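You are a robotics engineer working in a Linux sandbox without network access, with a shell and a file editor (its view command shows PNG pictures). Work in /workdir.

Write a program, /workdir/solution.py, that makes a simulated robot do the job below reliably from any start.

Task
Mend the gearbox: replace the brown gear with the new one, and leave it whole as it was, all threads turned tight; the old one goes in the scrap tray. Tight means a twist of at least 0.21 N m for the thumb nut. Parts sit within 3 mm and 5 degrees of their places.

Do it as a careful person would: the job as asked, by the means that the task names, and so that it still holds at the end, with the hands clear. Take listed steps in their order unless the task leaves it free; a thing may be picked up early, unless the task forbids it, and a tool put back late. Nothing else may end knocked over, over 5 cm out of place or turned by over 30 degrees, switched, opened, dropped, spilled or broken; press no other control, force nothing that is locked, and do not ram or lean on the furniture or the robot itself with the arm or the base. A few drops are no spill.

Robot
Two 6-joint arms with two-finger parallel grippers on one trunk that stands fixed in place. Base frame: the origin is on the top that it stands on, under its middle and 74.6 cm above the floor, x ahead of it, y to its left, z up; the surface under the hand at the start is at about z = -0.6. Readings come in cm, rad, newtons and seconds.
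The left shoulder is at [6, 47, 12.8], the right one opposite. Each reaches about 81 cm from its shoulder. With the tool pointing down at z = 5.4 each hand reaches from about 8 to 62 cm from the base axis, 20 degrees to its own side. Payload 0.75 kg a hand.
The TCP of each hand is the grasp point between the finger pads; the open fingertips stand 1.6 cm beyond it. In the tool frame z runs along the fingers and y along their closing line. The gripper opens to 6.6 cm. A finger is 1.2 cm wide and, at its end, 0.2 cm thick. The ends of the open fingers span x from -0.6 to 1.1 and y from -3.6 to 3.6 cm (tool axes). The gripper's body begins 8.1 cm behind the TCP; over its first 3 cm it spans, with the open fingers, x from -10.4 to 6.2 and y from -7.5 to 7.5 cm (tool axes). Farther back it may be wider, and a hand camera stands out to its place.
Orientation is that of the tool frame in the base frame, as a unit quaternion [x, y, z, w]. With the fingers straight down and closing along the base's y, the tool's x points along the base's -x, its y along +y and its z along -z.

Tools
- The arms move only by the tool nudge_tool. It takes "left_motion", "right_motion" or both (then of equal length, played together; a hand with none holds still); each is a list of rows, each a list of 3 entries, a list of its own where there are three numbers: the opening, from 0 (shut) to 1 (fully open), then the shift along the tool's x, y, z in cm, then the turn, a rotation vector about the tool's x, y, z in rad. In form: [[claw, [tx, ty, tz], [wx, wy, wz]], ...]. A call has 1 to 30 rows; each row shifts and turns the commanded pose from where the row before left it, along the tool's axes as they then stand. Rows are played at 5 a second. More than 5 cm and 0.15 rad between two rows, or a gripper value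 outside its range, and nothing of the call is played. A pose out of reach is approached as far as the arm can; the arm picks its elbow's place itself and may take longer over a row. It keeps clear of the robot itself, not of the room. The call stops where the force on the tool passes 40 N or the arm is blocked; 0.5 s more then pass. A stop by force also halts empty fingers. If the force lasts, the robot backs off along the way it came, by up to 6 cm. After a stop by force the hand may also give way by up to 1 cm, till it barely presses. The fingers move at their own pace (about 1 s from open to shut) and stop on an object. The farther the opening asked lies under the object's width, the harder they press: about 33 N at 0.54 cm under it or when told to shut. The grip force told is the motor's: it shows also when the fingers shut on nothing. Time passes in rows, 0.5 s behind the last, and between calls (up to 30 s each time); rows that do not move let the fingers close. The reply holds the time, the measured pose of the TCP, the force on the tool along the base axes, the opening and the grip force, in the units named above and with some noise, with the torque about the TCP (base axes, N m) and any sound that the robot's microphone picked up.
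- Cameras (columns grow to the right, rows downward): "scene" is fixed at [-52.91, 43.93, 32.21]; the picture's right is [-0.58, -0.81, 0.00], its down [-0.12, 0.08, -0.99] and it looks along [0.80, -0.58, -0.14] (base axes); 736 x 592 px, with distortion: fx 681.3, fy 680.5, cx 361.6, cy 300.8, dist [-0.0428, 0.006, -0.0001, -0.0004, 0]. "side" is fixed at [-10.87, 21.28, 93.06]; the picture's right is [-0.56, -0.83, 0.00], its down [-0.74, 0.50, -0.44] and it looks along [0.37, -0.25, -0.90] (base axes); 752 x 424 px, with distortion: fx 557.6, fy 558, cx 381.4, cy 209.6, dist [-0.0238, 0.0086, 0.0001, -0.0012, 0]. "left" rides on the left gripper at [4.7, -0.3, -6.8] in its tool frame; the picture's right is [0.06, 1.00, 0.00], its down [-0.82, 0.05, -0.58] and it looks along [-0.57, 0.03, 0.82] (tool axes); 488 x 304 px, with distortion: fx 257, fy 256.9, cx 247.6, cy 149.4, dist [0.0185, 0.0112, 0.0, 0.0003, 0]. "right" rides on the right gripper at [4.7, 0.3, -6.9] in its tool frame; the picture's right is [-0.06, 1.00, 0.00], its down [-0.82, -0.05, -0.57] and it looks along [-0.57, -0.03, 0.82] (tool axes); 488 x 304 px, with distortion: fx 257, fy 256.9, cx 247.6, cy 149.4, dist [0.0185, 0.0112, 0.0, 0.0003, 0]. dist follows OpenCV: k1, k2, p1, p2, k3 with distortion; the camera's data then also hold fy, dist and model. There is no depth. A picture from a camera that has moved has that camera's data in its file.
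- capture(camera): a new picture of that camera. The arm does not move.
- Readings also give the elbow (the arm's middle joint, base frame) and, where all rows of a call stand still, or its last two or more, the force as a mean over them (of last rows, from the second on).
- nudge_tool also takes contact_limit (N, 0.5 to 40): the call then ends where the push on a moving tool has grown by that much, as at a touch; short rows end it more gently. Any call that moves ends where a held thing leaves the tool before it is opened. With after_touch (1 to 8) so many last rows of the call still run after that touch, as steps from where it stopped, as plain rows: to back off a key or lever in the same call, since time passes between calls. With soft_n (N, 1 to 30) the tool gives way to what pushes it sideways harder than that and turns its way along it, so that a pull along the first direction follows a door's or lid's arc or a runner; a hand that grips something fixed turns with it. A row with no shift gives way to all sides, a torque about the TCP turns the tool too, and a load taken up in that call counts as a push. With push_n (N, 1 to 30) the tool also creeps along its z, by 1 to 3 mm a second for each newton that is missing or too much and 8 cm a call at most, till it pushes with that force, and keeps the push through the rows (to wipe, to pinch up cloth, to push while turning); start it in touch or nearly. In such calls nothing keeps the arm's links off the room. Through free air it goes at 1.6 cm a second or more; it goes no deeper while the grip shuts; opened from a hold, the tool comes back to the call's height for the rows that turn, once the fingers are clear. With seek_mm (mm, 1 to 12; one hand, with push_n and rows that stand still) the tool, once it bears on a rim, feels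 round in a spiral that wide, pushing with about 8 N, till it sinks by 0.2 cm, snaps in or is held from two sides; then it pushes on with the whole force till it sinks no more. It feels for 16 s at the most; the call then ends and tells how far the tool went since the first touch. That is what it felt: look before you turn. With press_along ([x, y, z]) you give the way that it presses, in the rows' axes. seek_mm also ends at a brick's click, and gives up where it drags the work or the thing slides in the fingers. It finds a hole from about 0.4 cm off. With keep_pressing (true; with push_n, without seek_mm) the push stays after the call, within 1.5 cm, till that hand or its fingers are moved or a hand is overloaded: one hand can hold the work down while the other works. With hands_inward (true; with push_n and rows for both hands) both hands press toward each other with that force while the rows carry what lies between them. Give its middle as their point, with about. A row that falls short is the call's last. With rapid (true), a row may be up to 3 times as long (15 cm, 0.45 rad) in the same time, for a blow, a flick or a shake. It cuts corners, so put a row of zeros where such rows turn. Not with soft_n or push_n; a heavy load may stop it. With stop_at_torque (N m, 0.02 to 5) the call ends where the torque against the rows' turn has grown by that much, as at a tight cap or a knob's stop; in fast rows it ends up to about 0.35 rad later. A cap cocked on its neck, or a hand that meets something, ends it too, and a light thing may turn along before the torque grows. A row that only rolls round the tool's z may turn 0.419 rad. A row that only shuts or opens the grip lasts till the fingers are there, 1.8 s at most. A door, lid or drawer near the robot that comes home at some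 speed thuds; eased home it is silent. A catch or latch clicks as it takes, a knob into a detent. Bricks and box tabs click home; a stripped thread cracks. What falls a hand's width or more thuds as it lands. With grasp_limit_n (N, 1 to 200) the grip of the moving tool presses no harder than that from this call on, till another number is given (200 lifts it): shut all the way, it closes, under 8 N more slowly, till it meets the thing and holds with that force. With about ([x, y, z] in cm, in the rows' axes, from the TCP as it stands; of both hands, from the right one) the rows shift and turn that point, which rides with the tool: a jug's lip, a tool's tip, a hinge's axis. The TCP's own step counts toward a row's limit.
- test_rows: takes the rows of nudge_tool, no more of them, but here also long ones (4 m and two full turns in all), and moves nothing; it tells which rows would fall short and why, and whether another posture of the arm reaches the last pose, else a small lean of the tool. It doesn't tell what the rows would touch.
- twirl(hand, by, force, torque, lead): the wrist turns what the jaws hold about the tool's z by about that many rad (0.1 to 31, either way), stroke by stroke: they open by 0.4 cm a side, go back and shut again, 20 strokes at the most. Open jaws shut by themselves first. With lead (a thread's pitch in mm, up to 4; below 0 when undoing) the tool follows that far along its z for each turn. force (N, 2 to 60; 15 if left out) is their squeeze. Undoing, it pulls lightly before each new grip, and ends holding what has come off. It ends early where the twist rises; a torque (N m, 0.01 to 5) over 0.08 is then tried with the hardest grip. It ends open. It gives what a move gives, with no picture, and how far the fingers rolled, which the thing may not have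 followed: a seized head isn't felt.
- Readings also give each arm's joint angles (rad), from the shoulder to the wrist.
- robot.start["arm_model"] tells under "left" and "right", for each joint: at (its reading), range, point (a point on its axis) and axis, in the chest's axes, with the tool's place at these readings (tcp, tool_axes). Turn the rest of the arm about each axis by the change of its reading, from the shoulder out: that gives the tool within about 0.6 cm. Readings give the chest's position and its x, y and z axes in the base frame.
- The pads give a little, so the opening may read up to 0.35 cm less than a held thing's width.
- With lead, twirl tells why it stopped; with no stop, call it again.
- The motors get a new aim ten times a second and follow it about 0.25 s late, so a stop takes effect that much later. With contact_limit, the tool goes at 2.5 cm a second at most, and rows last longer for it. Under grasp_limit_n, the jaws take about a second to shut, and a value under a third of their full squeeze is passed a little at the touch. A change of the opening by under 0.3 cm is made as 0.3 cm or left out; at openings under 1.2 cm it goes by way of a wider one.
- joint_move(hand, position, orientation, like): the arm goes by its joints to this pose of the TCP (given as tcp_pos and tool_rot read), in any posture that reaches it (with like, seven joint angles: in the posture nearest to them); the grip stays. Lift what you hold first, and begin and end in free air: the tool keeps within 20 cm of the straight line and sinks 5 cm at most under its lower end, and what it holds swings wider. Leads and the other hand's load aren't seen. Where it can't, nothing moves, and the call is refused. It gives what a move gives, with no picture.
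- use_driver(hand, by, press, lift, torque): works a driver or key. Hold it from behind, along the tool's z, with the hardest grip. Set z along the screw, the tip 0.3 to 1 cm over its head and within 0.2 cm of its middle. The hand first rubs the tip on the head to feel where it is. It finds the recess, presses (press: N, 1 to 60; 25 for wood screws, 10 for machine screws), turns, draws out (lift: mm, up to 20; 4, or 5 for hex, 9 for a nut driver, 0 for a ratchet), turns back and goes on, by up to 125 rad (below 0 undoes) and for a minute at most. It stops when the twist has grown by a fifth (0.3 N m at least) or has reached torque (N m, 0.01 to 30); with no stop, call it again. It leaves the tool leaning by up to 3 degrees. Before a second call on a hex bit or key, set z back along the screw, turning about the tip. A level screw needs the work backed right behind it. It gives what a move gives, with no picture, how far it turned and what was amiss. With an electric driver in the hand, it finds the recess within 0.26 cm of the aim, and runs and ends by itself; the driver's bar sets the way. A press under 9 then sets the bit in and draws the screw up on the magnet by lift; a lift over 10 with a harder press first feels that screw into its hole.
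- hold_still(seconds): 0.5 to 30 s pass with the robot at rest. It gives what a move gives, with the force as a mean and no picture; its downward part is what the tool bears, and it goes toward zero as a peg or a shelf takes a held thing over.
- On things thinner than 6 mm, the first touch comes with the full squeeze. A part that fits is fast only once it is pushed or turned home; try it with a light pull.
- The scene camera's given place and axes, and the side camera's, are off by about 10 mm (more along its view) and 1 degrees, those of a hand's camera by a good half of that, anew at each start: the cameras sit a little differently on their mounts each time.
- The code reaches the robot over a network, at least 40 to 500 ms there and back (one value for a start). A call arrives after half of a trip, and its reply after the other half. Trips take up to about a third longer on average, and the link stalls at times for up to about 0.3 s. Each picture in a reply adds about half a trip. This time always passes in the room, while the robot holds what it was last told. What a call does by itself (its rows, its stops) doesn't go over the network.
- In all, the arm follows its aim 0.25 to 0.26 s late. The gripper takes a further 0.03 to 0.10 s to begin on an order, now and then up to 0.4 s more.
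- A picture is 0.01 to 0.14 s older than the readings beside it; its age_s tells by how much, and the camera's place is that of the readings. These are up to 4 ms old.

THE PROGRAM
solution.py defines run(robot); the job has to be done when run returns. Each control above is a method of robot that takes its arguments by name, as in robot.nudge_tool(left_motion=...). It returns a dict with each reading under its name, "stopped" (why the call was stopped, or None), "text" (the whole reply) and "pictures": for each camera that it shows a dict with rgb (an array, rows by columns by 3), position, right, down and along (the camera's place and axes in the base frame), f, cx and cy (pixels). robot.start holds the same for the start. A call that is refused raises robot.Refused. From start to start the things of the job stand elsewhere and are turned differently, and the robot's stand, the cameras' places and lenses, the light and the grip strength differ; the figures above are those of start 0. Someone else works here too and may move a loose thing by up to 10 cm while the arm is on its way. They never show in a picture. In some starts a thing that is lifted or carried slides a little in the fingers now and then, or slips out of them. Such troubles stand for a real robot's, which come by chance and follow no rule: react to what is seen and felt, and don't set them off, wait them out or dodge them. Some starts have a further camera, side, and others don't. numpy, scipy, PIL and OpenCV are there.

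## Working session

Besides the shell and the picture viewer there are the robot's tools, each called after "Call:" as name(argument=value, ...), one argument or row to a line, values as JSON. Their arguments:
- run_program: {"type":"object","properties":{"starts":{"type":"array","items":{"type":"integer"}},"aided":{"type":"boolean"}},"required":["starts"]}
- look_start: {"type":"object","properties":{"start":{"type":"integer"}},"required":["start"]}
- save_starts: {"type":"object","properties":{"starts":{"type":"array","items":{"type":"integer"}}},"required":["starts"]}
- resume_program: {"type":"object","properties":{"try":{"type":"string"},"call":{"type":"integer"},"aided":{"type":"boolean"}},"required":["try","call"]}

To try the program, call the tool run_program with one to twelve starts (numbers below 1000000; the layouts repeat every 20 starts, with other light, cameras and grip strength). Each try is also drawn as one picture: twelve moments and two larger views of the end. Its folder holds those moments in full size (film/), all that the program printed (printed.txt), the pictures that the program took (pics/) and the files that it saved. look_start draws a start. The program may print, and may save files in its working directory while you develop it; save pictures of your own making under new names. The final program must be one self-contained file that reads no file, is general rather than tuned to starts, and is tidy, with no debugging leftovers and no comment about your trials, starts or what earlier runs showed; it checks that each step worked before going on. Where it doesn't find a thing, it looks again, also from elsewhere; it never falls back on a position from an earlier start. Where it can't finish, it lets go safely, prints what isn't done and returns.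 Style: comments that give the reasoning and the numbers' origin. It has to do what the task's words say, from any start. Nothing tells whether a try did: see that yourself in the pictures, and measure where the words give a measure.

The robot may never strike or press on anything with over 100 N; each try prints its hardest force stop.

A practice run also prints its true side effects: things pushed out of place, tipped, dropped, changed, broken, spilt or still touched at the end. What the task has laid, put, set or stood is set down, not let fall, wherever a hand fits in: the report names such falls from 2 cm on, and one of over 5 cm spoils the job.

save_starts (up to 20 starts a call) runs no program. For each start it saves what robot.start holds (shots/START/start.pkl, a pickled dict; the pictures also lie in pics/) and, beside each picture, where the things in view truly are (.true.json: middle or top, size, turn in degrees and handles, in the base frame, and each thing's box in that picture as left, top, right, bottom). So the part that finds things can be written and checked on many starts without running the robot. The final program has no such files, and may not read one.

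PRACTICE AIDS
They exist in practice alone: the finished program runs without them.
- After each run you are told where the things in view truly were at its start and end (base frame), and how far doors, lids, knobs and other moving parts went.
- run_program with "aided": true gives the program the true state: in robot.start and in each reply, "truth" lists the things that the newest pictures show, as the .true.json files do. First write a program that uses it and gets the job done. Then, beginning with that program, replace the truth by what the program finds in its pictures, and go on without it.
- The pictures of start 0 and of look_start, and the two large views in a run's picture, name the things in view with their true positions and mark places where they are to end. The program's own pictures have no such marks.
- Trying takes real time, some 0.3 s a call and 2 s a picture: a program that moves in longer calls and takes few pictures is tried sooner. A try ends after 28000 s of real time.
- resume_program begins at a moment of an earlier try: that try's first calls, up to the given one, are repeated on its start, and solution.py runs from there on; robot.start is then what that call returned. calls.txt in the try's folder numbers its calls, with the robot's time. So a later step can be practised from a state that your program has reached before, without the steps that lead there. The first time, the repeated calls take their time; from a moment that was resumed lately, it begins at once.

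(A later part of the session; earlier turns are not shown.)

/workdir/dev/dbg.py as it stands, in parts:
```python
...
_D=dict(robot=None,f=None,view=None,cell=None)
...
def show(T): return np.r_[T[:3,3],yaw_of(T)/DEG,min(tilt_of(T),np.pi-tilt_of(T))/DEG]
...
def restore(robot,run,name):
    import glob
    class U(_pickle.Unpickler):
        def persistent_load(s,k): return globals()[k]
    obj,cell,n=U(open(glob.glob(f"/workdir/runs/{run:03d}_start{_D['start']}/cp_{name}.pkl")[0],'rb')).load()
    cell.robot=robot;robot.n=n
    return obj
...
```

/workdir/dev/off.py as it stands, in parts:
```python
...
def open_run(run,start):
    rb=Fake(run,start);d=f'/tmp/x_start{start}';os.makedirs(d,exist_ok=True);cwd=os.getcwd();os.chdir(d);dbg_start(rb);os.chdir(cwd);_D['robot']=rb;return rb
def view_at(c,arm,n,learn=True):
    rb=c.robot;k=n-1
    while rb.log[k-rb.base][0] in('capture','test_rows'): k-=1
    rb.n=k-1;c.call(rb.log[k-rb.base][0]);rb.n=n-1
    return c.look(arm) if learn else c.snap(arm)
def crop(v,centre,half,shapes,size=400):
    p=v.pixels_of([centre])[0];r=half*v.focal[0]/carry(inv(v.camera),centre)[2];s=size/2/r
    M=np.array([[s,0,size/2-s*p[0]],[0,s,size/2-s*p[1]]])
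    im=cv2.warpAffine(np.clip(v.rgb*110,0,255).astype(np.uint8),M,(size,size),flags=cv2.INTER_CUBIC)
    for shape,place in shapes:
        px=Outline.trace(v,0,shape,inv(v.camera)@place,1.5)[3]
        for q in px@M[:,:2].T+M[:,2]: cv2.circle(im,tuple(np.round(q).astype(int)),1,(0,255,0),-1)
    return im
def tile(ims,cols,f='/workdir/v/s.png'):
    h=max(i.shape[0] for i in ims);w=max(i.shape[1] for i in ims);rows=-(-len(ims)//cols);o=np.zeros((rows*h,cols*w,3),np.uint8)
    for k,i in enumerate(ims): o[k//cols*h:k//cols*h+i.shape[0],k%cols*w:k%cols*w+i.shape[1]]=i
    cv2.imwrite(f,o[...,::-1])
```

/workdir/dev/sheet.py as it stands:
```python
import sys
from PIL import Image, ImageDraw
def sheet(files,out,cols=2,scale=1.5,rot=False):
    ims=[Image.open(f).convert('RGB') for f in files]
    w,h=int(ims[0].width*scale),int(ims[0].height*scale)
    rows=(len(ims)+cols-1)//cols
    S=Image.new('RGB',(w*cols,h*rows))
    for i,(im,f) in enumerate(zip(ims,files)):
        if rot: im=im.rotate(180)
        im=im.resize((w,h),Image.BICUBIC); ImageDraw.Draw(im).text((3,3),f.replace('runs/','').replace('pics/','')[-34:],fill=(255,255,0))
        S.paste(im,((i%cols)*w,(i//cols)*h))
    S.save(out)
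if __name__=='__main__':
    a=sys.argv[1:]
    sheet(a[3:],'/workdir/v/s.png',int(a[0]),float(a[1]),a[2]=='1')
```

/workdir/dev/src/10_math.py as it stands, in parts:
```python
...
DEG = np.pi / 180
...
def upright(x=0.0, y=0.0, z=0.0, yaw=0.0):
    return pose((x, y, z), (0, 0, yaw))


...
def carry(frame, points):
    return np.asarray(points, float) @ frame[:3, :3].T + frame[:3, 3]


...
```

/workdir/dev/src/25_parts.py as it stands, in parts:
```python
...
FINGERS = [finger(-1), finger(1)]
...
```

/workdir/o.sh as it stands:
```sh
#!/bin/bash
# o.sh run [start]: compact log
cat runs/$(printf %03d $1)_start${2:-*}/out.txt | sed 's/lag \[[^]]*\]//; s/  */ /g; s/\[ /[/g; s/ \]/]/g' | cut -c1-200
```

```bash
cd /workdir; ./o.sh 29 4 | grep -v -e spot | tail -n +48 | head -30; echo; ./o.sh 29 5 | grep -B14 -A3 -m1 TROUBLE | sed 's/STATE//'
```

```text
[32] learn [0, 1] px 2 hits 330 share 0.92 [0.02 -0.01 0.] [-0.02 -0.09 0.01]
[32] learn [3, 4, 7, 5, 6] px 5 hits 198 share 0.94 [-0.06 0.03 0.03] [0.06 0.06 0.04]
[32] learn [0, 1] px 2 hits 294 share 0.89 [0. -0.01 -0.01] [-0.05 -0.01 -0.05]
[32] learn [3, 4, 7, 5, 6] px 5 hits 191 share 0.89 [0.05 -0.03 0.01] [-0.36 -0.14 -0.12]
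[32] learn [0, 1] px 3 hits 274 share 0.60 [-0.03 0. 0.02] [0.03 0.18 0.05]
[32] learn [0, 1] px 3 hits 246 share 0.60 [-0.01 0. 0.01] [0.03 0.04 -0.]
[32] learn [0, 1] px 2 hits 280 share 0.63 [-0.02 -0.01 -0.01] [-0.01 0.15 -0.09]
[32] learn [0, 1] px 2 hits 138 share 0.46 [-0. -0.01 0.] [-0.01 0.03 0.01]
[32] leaflet 0.418 [4.43 17.89 0. 13.21 0.] [4.27 17.65 0. 11.53 0.]
[32] work [34.44 9.07 -0.26 -91.21 0.] true [33.81 9.39 -0.38 -90.53 0.]
[35] learn [3] px 8 hits 78 share 0.92 [-0.27 0.07 0.03] [-0.49 -0.6 -0.34]
[35] locate new gear hits 75 share 0.56 [14.19 -18.49 0.03 -1.71 1.59] true [14.26 -18.38 -0.02 124.53 0.]
[37] learn [3] px 5 hits 54 share 0.94 [0. -0.04 0.02] [-0.48 0.05 0.21]
[37] locate new gear hits 74 share 0.55 [14.2 -18.46 0.19 -1.78 1.12] true [14.26 -18.38 -0.02 124.53 0.]
[39] learn [3] px 5 hits 58 share 0.95 [0.03 -0.06 0.06] [-0.19 -0.47 -0.37]
[39] locate new gear hits 69 share 0.53 [14.39 -18.47 0.04 -2.06 1.16] true [14.26 -18.38 -0.02 124.53 0.]
[42] learn [3] px 4 hits 94 share 0.86 [-0.01 -0. 0.03] [-0.26 0.14 0.13]
[44] learn [3] px 4 hits 94 share 0.99 [0. 0.01 -0.] [0.23 0.06 -0.09]
[46] learn [3] px 4 hits 121 share 1.00 [-0.02 -0. 0.03] [-0.01 -0.06 0.03]
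[48] learn [3] px 4 hits 62 share 0.62 [0.02 -0.02 -0.02] [-0.38 -0.19 -0.14]
[51] learn [3] px 5 hits 81 share 0.82 [-0.04 -0. -0.02] [-0.34 -0.11 -0.16]
[53] learn [3] px 4 hits 91 share 0.91 [-0.02 0.03 -0.03] [0.13 0.14 -0.15]
[55] learn [3] px 5 hits 23 share 0.91 [0.02 -0.08 0.] [0.19 -0.01 -0.05]
[57] learn [3] px 5 hits 34 share 0.74 [-0.05 0.02 -0.03] [-0.24 0.04 0.07]
[59] learn [3] px 4 hits 76 share 0.92 [0.02 -0.01 -0.05] [-0.17 -0.21 -0.09]
[59] locate new gear hits 71 share 0.53 [14.25 -18.49 0.09 -1.76 1.5] true [14.26 -18.38 -0.02 124.53 0.]
[61] learn [3] px 5 hits 59 share 0.98 [-0. -0.04 0.03] [-0.37 0.15 0.2]
[61] locate new gear hits 70 share 0.53 [14.21 -18.42 0.14 -1.74 1.08] true [14.26 -18.38 -0.02 124.53 0.]
[63] learn [3] px 5 hits 61 share 0.95 [0.02 -0.03 0.03] [-0.08 -0.32 -0.23]
[63] locate new gear hits 71 share 0.54 [14.34 -18.47 0.06 -2.14 1.35] true [14.26 -18.38 -0.02 124.53 0.]

[149]  lower 0 left tool [-20.66 0.02 2.15 7.13 1.21] w 2.67 32.7 F [-0.1 -1.1 2.4] T [-0.02 0.06 0.01] part [-21.04 -0.01 0.16 119.77 0.46] true [-20.99 0.06 0.08 119.74 1.]
[150]  lower 0 left tool [-20.7 0.01 2.04 7.12 1.23] w 2.67 32.7 F [-3.6 4.6 17.4] T [0.13 0.17 -0.04] part [-21.09 -0.03 0.05 119.76 0.51] true [-21.09 0.07 -0.02 119.74 1.]
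[154] learn [3] px 4 hits 85 share 0.97 [-0.01 0.03 -0.02] [-0.06 -0.02 0.03]
[154] locate thumb nut hits 83 share 0.88 [-21.13 -0.01 0.06 118.3 0.43] true [-21.09 0.07 -0.02 119.74 0.]
[154] CHECKPOINT s2
[154] STEP remove thumb nut
[154] plan thumb nut right 0.03 202.5 True
[157] learn [3] px 6 hits 90 share 0.77 [0.11 -0.05 0.09] [0.16 0.44 0.48]
[157] locate thumb nut hits 78 share 0.85 [11.66 0.18 5. 4.31 0.21] true [10.79 0. 4.98 -0.26 0.]
[158] settle 0 [0.1 -0.04 -0.11] [-0.16 -0.06 0.08]
[159] learn [3] px 4 hits 79 share 0.70 [0.03 -0.01 0.02] [0.01 0.09 0.1]
[159] locate thumb nut hits 81 share 0.78 [11.65 0.15 4.99 0.91 0.91] true [10.79 0. 4.98 -0.26 0.]
[164] settle 4 [0.02 0.13 0.07] [-0.17 -0.22 -0.14]
[165]  shut right tool [11.85 -0.07 6.83 22.94 0.34] w 3.17 32.8 F [-2.7 -6.2 0.6] T [-0.01 0.09 -0.38] part [11.65 0.15 4.99 0.91 0.91] true [10.79 0. 4.98 -0.26 0.]
[165] TROUBLE the fingers did not close on the thumb nut [10.79 0. 4.98 -0.26 0.]
[165] CHECKPOINT t165
[169] learn [3] px 5 hits 132 share 0.99 [-0.02 -0.02 0.07] [-0.18 -0.65 -0.31]
[169] locate thumb nut hits 45 share 0.78 [10.88 0.07 4.84 -6.4 0.49] true [10.79 0. 4.98 -0.26 0.]
```

```bash
cd /workdir && python3 dev/sheet.py 2 0.85 0 runs/029_start4/v0035.jpg runs/029_start4/v0037.jpg runs/029_start5/v0157.jpg runs/029_start5/v0159.jpg;  ./o.sh 29 5 | grep -A50 -m1 TROUBLE | tail -n +5 | sed 's/STATE//; s/F \[.*part/part/' | head -16;./o.sh 29 5 | grep -B9 -A6 -m1 'TROUBLE.*slipped' | sed 's/STATE//'
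```

```text
[169] plan thumb nut right 0.015 202.5 True
[171] learn [3] px 5 hits 95 share 0.77 [0.03 -0.02 0.03] [0.08 0.09 0.17]
[171] locate thumb nut hits 82 share 0.91 [11.66 0.13 4.99 0.29 0.67] true [10.79 0. 4.98 -0.26 0.]
[173] settle 1 [-0.03 -0.08 0.06] [0.12 -0.13 0.42]
[174] learn [3] px 4 hits 82 share 0.72 [0.04 -0.01 0.03] [0.04 0.12 0.14]
[174] locate thumb nut hits 84 share 0.80 [11.62 0.15 4.99 0.64 0.75] true [10.79 0. 4.98 -0.26 0.]
[175] settle 0 [-0.05 -0.02 -0.11] [0.29 0.3 0.21]
[176]  shut right tool [12.02 -0.05 6.9 23.18 0.76] w 3.14 33.6 part [11.62 0.15 4.99 0.64 0.75] true [10.79 0. 4.98 -0.26 0.]
[177] learn [3] px 5 hits 81 share 0.72 [0.07 0.03 -0.] [0.1 0.07 0.12]
[177] locate thumb nut hits 65 share 0.67 [11.65 0.14 5. 0.73 0.85] true [10.79 0. 4.98 -0.26 0.] inhand [-0.27 0.41 -1.88 -22.49 0.29]
[177] locate thumb nut hits 65 share 0.67 [11.65 0.14 5. 0.71 0.9] true [10.79 0. 4.98 -0.26 0.] inhand [-0.27 0.4 -1.88 -22.51 0.34]
[178] REPLY nudge_tool 418.3 {'stopped': 'stopped in row 12 (right hand): the held thing left the tool; the commanded pose is now the measured one', 'stopped in row 12 (right hand)': 'the held thing l
[178] TROUBLE the thumb nut slipped out of the fingers [10.79 0. 4.98 -0.26 0.]
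[178] CHECKPOINT t178
[182] learn [3] px 4 hits 107 share 0.96 [-0.03 0.01 -0.01] [-0.11 -0.51 -0.23]
[182] locate thumb nut NOTHING
[173] settle 1 [-0.03 -0.08 0.06] [0.12 -0.13 0.42]
[174] learn [3] px 4 hits 82 share 0.72 [0.04 -0.01 0.03] [0.04 0.12 0.14]
[174] locate thumb nut hits 84 share 0.80 [11.62 0.15 4.99 0.64 0.75] true [10.79 0. 4.98 -0.26 0.]
[175] settle 0 [-0.05 -0.02 -0.11] [0.29 0.3 0.21]
[176]  shut right tool [12.02 -0.05 6.9 23.18 0.76] w 3.14 33.6 F [0.3 -0.1 7.8] T [-0.04 0.15 -0.32] part [11.62 0.15 4.99 0.64 0.75] true [10.79 0. 4.98 -0.26 0.]
[177] learn [3] px 5 hits 81 share 0.72 [0.07 0.03 -0.] [0.1 0.07 0.12]
[177] locate thumb nut hits 65 share 0.67 [11.65 0.14 5. 0.73 0.85] true [10.79 0. 4.98 -0.26 0.] inhand [-0.27 0.41 -1.88 -22.49 0.29]
[177] locate thumb nut hits 65 share 0.67 [11.65 0.14 5. 0.71 0.9] true [10.79 0. 4.98 -0.26 0.] inhand [-0.27 0.4 -1.88 -22.51 0.34]
[178] REPLY nudge_tool 418.3 {'stopped': 'stopped in row 12 (right hand): the held thing left the tool; the commanded pose is now the measured one', 'stopped in row 12 (right hand)': 'the held thing l
[178] TROUBLE the thumb nut slipped out of the fingers [10.79 0. 4.98 -0.26 0.]
[178] CHECKPOINT t178
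[182] learn [3] px 4 hits 107 share 0.96 [-0.03 0.01 -0.01] [-0.11 -0.51 -0.23]
[182] locate thumb nut NOTHING
[184] learn [3] px 5 hits 128 share 0.92 [-0.05 -0.11 -0.09] [-0.15 0.72 -0.12]
[184] locate thumb nut hits 12 share 0.21 [12.38 2.55 5.17 44.07 1.48] true [10.79 0. 4.98 -0.26 0.]
[186] learn [3] px 4 hits 130 share 0.80 [-0.03 -0.04 0.12] [0.04 -0.23 -0.04]
```

View /workdir/v/s.png

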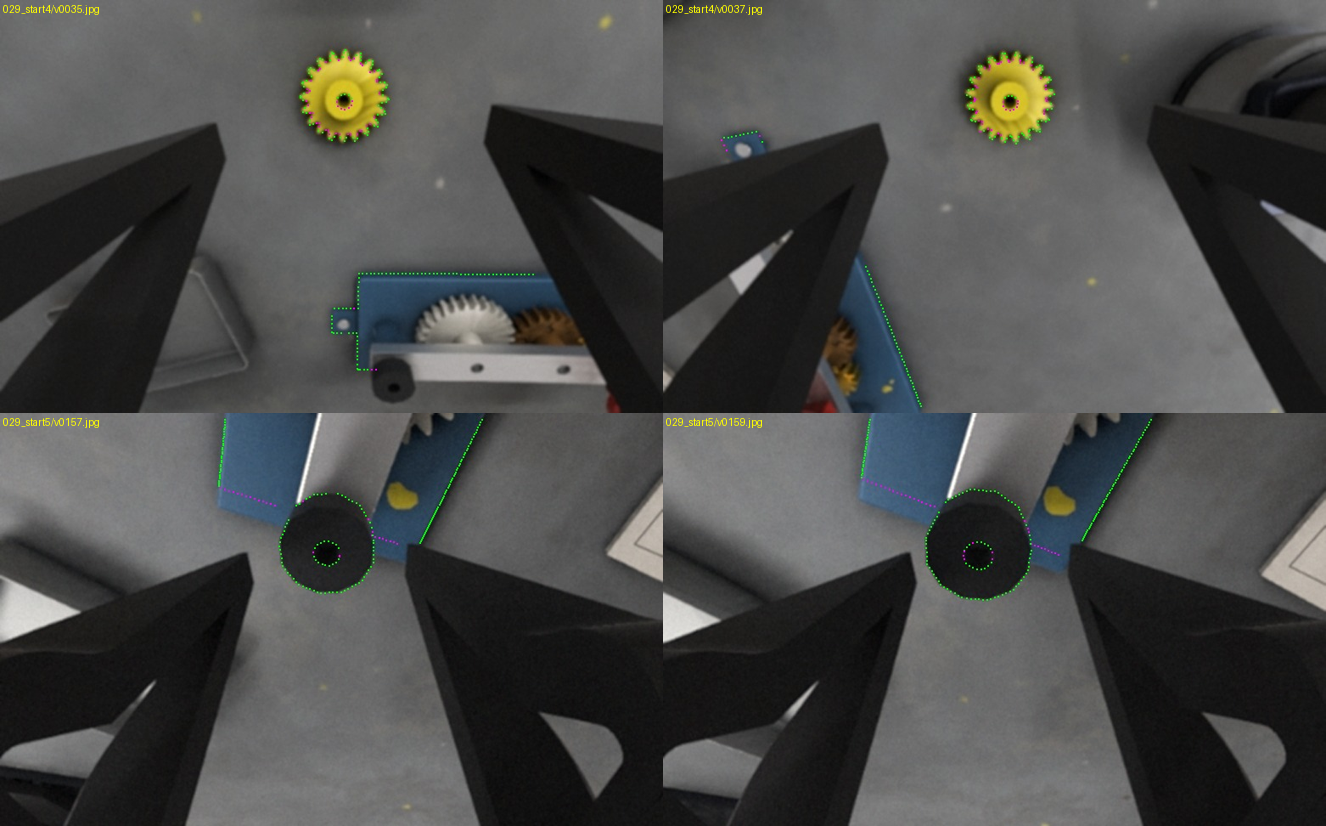

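```bash
cd /workdir/dev && cat > m6.py <<'E'
from off import *
for s in (0,1,3,5,6):
    rb=open_run(29,s);c=restore(rb,29,'s0')
    print(s,'work',show(c.work)[:4]-show(_D['G'])[:4])
    for A in c.arms:
        x=c.state;sd=np.sqrt(np.diag(c.doubt))
        print('  ',A.side[0],'off',A.coupling@x[A.offsets]/DEG,'sag',x[A.sag]/DEG,'foot',x[A.foot],'mount',x[A.mount][:3],x[A.mount][3:]/DEG)
E
python3 m6.py; cd ..; ./o.sh 29 5 | sed -n '/leaflet/,$p' | sed '/work/q' | grep -v -e 'learn \[0, 1' | cut -c1-130 | sed 's/learn \[3, 4, 7, 5, 6\]//' | paste - - | head -24
```

```text
[19] leaflet 0.43 [-11.62 11.88 0. 4.74 0.] [-11.12 11.86 0. 5.74 0.]	[21] spot 21 72.776 [0.09 -0.27 0. -0. 0.]
[21]  px 9 hits 406 share 0.95 [-0.13 -0.12 0.02] [-0.09 0.14 -0.12]	[23] spot 23 73.848 [-0.78 -0.35 0. -0. 0.]
[23]  px 5 hits 342 share 0.91 [0.04 0.04 -0.03] [-0.14 0.28 0.17]	[25] spot 25 0 [0. 0. 0. -0. 0.]
[28] spot 28 67.119 [0.04 -0.16 0. -0. 0.]	[28]  px 6 hits 439 share 0.92 [-0.06 -0.06 -0.21] [0.05 0.02 -0.07]
[30] spot 30 74.539 [1.13 -0.09 0. -0. 0.]	[30]  px 5 hits 432 share 0.94 [-0.08 0.06 -0.1] [-0.11 -0.11 0.1]
[32] spot 32 56.546 [-0.1 -0.06 0. -0. 0.]	[32]  px 4 hits 371 share 0.89 [0.02 0.05 -0.05] [0.08 0.18 0.1]
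[32] spot 21 73.311 [0.69 0.06 0. -0. 0.]	[32]  px 169 hits 384 share 0.91 [0.72 -0.36 1.17] [-0.2 -2.42 1.]
[32] spot 23 78.02 [-1.32 -0.51 0. -0. 0.]	[32]  px 10 hits 334 share 0.92 [0.42 -0.19 -0.02] [-1.35 -0.16 0.23]
[32] spot 25 0 [0. 0. 0. -0. 0.]	[32] spot 28 67.019 [-0.78 -0.29 0. 4. 0.]
[32]  px 59 hits 439 share 0.91 [-0.31 -0.3 -0.71] [0.13 0.58 -2.75]	[32] spot 30 75.516 [-0.02 -0.23 0. -0. 0.]
[32]  px 7 hits 426 share 0.94 [-0.08 0.16 -0.12] [0.72 -0.6 -0.06]	[32] spot 32 56.75 [-0.09 -0.04 0. -0. 0.]
[32]  px 5 hits 373 share 0.89 [0.06 -0.01 0.04] [-0.16 -0.02 0.05]	[32] spot 4 78.527 [-0.01 0.03 0. -0. 0.]
[32]  px 5 hits 276 share 0.96 [-0.02 0.06 0.04] [-0.02 0.04 -0.01]	[32] spot 8 60.115 [-1.1 -0.03 0. -0. 0.]
[32]  px 6 hits 185 share 0.80 [0.02 -0.07 0.] [0.16 -0. -0.08]	[32] spot 10 29.625 [-10.97 0.41 0. 176. 0.]
[32]  px 5 hits 144 share 0.89 [0. -0.04 0.08] [-0.3 -0.11 -0.06]	[32] spot 6 0 [0. 0. 0. -0. 0.]
[32] spot 13 57.531 [1.49 -0.27 0. -0. 0.]	[32]  px 6 hits 169 share 0.92 [-0.13 0.06 0.13] [-0.16 -0.82 -0.62]
[32] spot 15 0 [0. 0. 0. -0. 0.]	[32] spot 17 0 [0. 0. 0. -0. 0.]
[32] spot 19 0 [0. 0. 0. -0. 0.]	[32] leaflet 0.445 [-11.49 11.83 0. 5.09 0.] [-11.12 11.86 0. 5.74 0.]
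[32] work [23.04 7.24 -1.09 -86.09 0.] true [23.3 6.96 -0.78 -85.74 0.]	Traceback (most recent call last):
  File "/workdir/dev/m6.py", line 4, in <module>
    print(s,'work',show(c.work)[:4]-show(_D['G'])[:4])
                                         ^^
NameError: name '_D' is not defined
```

```bash
cd /workdir/dev && sed -i '1a from off import _D' m6.py && python3 m6.py; cd ..; ./o.sh 29 5 | sed -n '/work/,/STEP/p' | cut -c1-130; python3 dev/sheet.py 3 0.55 0 runs/029_start5/v00{13,21,23,25,35,37}.jpg
```

```text
0 work [ 0.18 -0.08  0.2   0.63]
   l off [-1.82 -0.4  -0.1   3.39  1.53  1.85] sag [-0.19 -0.16] foot [0.14 0.08 0.1 ] mount [-0.23  0.15  0.03] [0.02 0.63 0.34]
   r off [ 0.52 -0.87  0.38 -0.02 -2.3  -2.11] sag [-0.4   0.04] foot [-0.13 -0.08 -0.12] mount [ 0.04 -0.44  0.32] [ 0.1  -0.91  0.51]
1 work [-0.2  -0.14  0.09 -0.33]
   l off [-1.18 -0.27 -0.05  2.36  1.42 -1.06] sag [ 0.01 -0.21] foot [0.04 0.28 0.09] mount [-0.37  0.3   2.24] [0.52 0.41 0.45]
   r off [-1.65 -0.57  0.16  3.48  1.41 -3.12] sag [-0.06 -0.06] foot [-0.02 -0.28 -0.03] mount [-0.42  0.2  -0.86] [-0.07  0.03 -0.1 ]
3 work [0.38 0.28 0.13 0.19]
   l off [ 1.   -0.17  0.01 -3.94 -0.42 -6.34] sag [-0.09  0.19] foot [-0.02 -0.21 -0.1 ] mount [0.39 0.34 0.42] [ 0.27  0.48 -0.18]
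   r off [ 0.69  0.31 -0.21 -1.93 -1.1  -2.96] sag [-0.37  0.08] foot [ 0.01  0.22 -0.01] mount [ 0.21  0.24 -0.48] [-0.54 -1.02  0.23]
5 work [-0.25  0.27 -0.31 -0.34]
   l off [ 1.37  0.5  -0.4  -3.84  1.17 -2.99] sag [-0.22 -0.05] foot [ 0.06  0.07 -0.25] mount [ 0.34 -0.29 -0.29] [-0.13  0.27  0.1 ]
   r off [-1.18 -0.82  0.88  3.14  0.36 -3.44] sag [ 0.19 -0.3 ] foot [-0.07 -0.08  0.36] mount [ 0.87 -0.18  0.61] [-0.74 -1.78  0.94]
6 work [ 0.13 -0.11  0.09 -0.15]
   l off [-0.98 -0.45 -0.31  2.52  0.25 -2.04] sag [-0.45  0.02] foot [-0.01  0.11 -0.01] mount [0.25 0.   0.16] [-0.27  0.67 -0.27]
   r off [-0.19 -0.46  0.52  0.68 -0.89 -0.2 ] sag [-0.07  0.09] foot [ 0.01 -0.11 -0.  ] mount [ 0.32  0.17 -0.76] [-0.28 -1.05  0.23]
[32] work [23.04 7.24 -1.09 -86.09 0.] true [23.3 6.96 -0.78 -85.74 0.]
[34] learn [3] px 5 hits 78 share 0.97 [0. 0.01 0.] [-0.07 0.01 -0.02]
[34] locate new gear hits 91 share 0.76 [4.99 -14.93 -0.14 -11.5 1.18] true [4.97 -14.91 -0.02 -83.26 0.]
[34] rectangle scrap tray 0.714 [24.78 -10.47 0. 70. 0.] [24.83 -10.77 -0.02 69.74 0.]
[37] learn [3] px 7 hits 19 share 1.00 [-0. 0.01 0.] [-0.01 0.01 0.02]
[37] rectangle scrap tray 0.612 [25.39 -9.59 0. 70. 0.] [24.83 -10.77 -0.02 69.74 0.]
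[37] CHECKPOINT s0
[37] STEP remove hand wheelTraceback (most recent call last):
  File "/workdir/dev/sheet.py", line 15, in <module>
    sheet(a[3:],'/workdir/v/s.png',int(a[0]),float(a[1]),a[2]=='1')
    ~~~~~^^^^^^^^^^^^^^^^^^^^^^^^^^^^^^^^^^^^^^^^^^^^^^^^^^^^^^^^^^
  File "/workdir/dev/sheet.py", line 4, in sheet
    ims=[Image.open(f).convert('RGB') for f in files]
         ~~~~~~~~~~^^^
    fp = builtins.open(filename, "rb")
FileNotFoundError: [Errno 2] No such file or directory: 'runs/029_start5/v0035.jpg'
```

View /workdir/v/s.png

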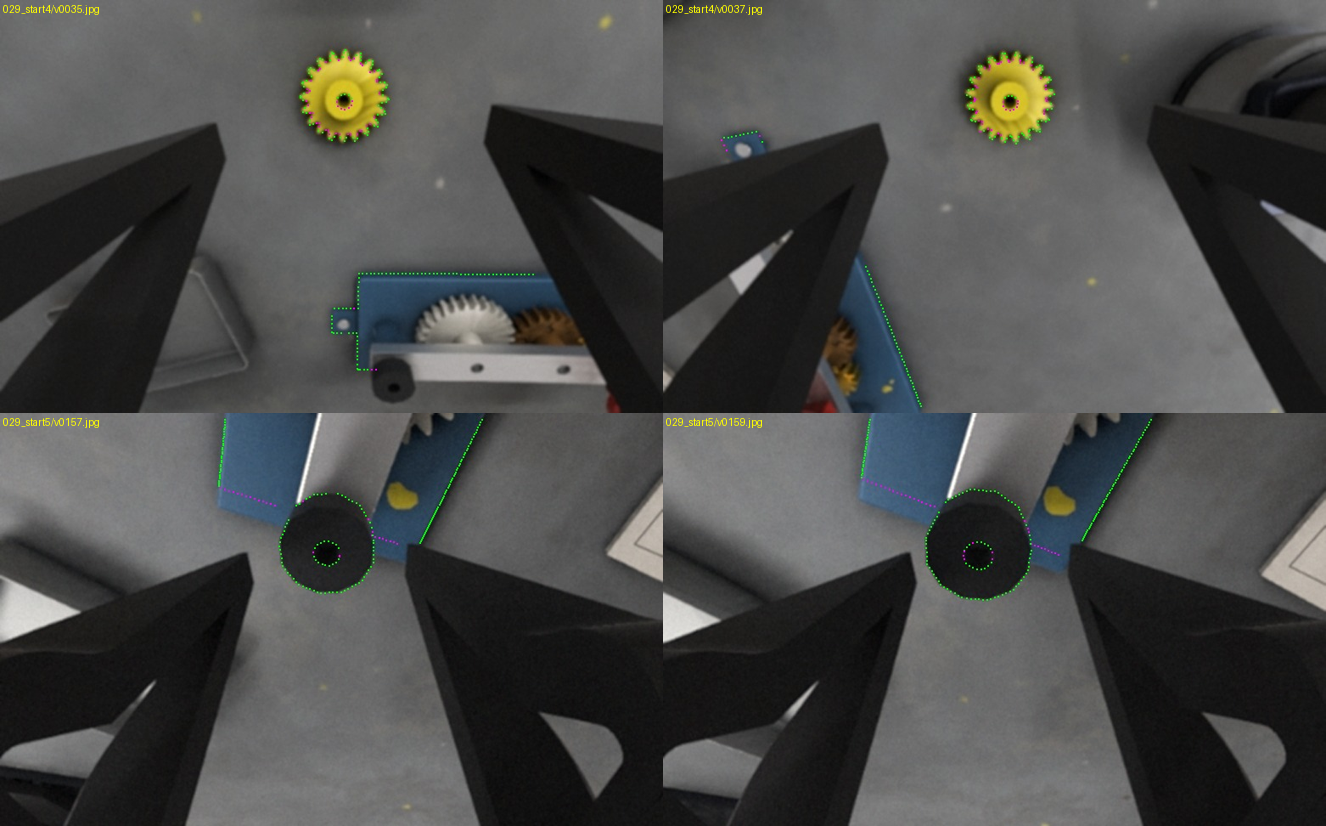

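```bash
cd /workdir; python3 dev/sheet.py 2 0.85 0 runs/029_start5/v00{21,23,25,37}.jpg; ./o.sh 29 5 | grep 'learn \[0' | head -12 | cut -c1-100
```

```text
[19] learn [0, 1] px 64 hits 347 share 0.93 [-0.31 0.28 0.27] [0.06 -0.44 -0.12]
[19] learn [0, 1] px 3 hits 360 share 0.96 [0. 0. 0.] [0.01 -0.01 0.01]
[19] learn [0, 1] px 3 hits 366 share 0.98 [0. 0. -0.] [0.03 -0.02 -0.]
[19] learn [0, 1] px 3 hits 286 share 0.95 [-0. -0. 0.01] [0.02 -0.01 -0.01]
[19] learn [0, 1] px 64 hits 274 share 0.80 [-0.28 -0.19 0.52] [0.46 -0.01 0.18]
[19] learn [0, 1] px 3 hits 322 share 0.95 [-0. 0.01 0.01] [0.05 0.03 0.02]
[19] learn [0, 1] px 3 hits 321 share 0.94 [-0.01 -0. 0.] [-0. 0.03 -0.02]
[19] learn [0, 1] px 3 hits 209 share 0.93 [0. 0. -0.] [0.02 -0.04 0.01]
[19] learn [0, 1] px 3 hits 343 share 0.99 [0. -0. -0.] [-0.02 -0.01 -0.01]
[19] learn [0, 1] px 2 hits 366 share 0.98 [0. 0. -0.] [0.01 -0.01 0.]
[19] learn [0, 1] px 2 hits 323 share 0.97 [-0. 0. 0.01] [0.02 -0. -0.01]
[19] learn [0, 1] px 2 hits 363 share 0.97 [0. -0. -0.] [-0.01 -0. 0.]
```

View /workdir/v/s.png

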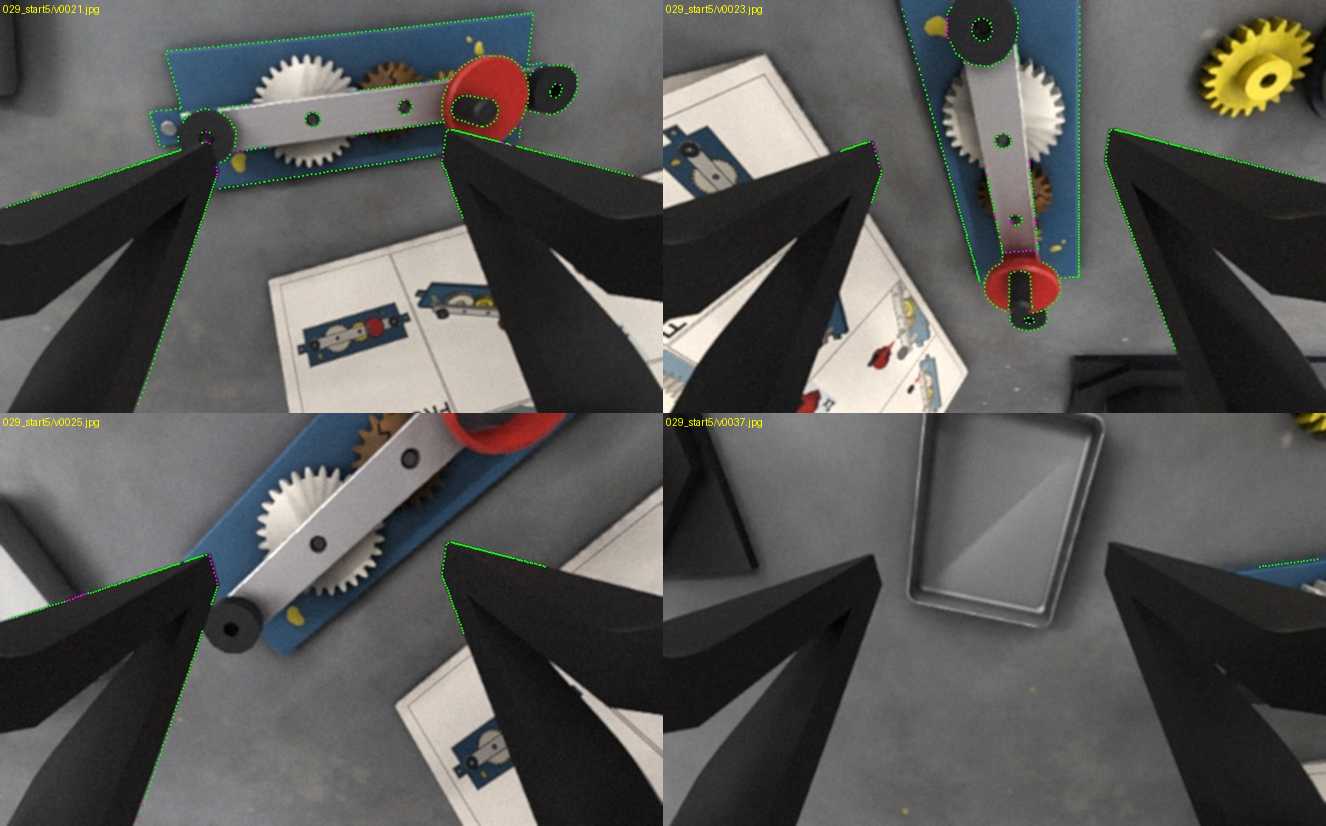

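```bash
cd /workdir/dev && ../o.sh 29 5 2>/dev/null; cd ..; ./o.sh 29 5 | grep '\[32\] learn \[0' | head -5 | cut -c1-100; cd dev; cat > m6.py <<'E'
from off import *
from off import _D
rb=open_run(29,5);c=restore(rb,29,'s0');A=c.arms[1];ims=[]
for n in (21,25,37):
    v=view_at(c,A,n,False);T=A.tool
    for s in(-1,1): ims.append(crop(v,carry(T,(.3,s*3.3,1)),1.3,[(FINGERS[(s+1)//2],T@upright(y=s*v.width/2))],220))
rb=open_run(29,0);c=restore(rb,29,'s0')
for A,n in ((c.arms[1],21),(c.arms[1],25),(c.arms[0],30)):
    v=view_at(c,A,n,False);T=A.tool
    for s in(-1,1): ims.append(crop(v,carry(T,(.3,s*3.3,1)),1.3,[(FINGERS[(s+1)//2],T@upright(y=s*v.width/2))],220))
tile(ims,6)
E
python3 m6.py
```

```text
[32] learn [0, 1] px 2 hits 254 share 1.00 [0.01 0. 0.01] [0.02 -0.01 0.07]
[32] learn [0, 1] px 64 hits 327 share 0.81 [-0.74 0.37 -1.13] [0.15 2.43 -1.04]
[32] learn [0, 1] px 3 hits 238 share 0.95 [0.16 0. 0.01] [0.22 -0.64 -0.09]
[32] learn [0, 1] px 3 hits 258 share 0.72 [-0.04 -0.03 -0.02] [-0.08 0.31 -0.03]
[32] learn [0, 1] px 64 hits 286 share 0.92 [-0.1 -0.01 0.03] [0.02 0.54 0.]
```

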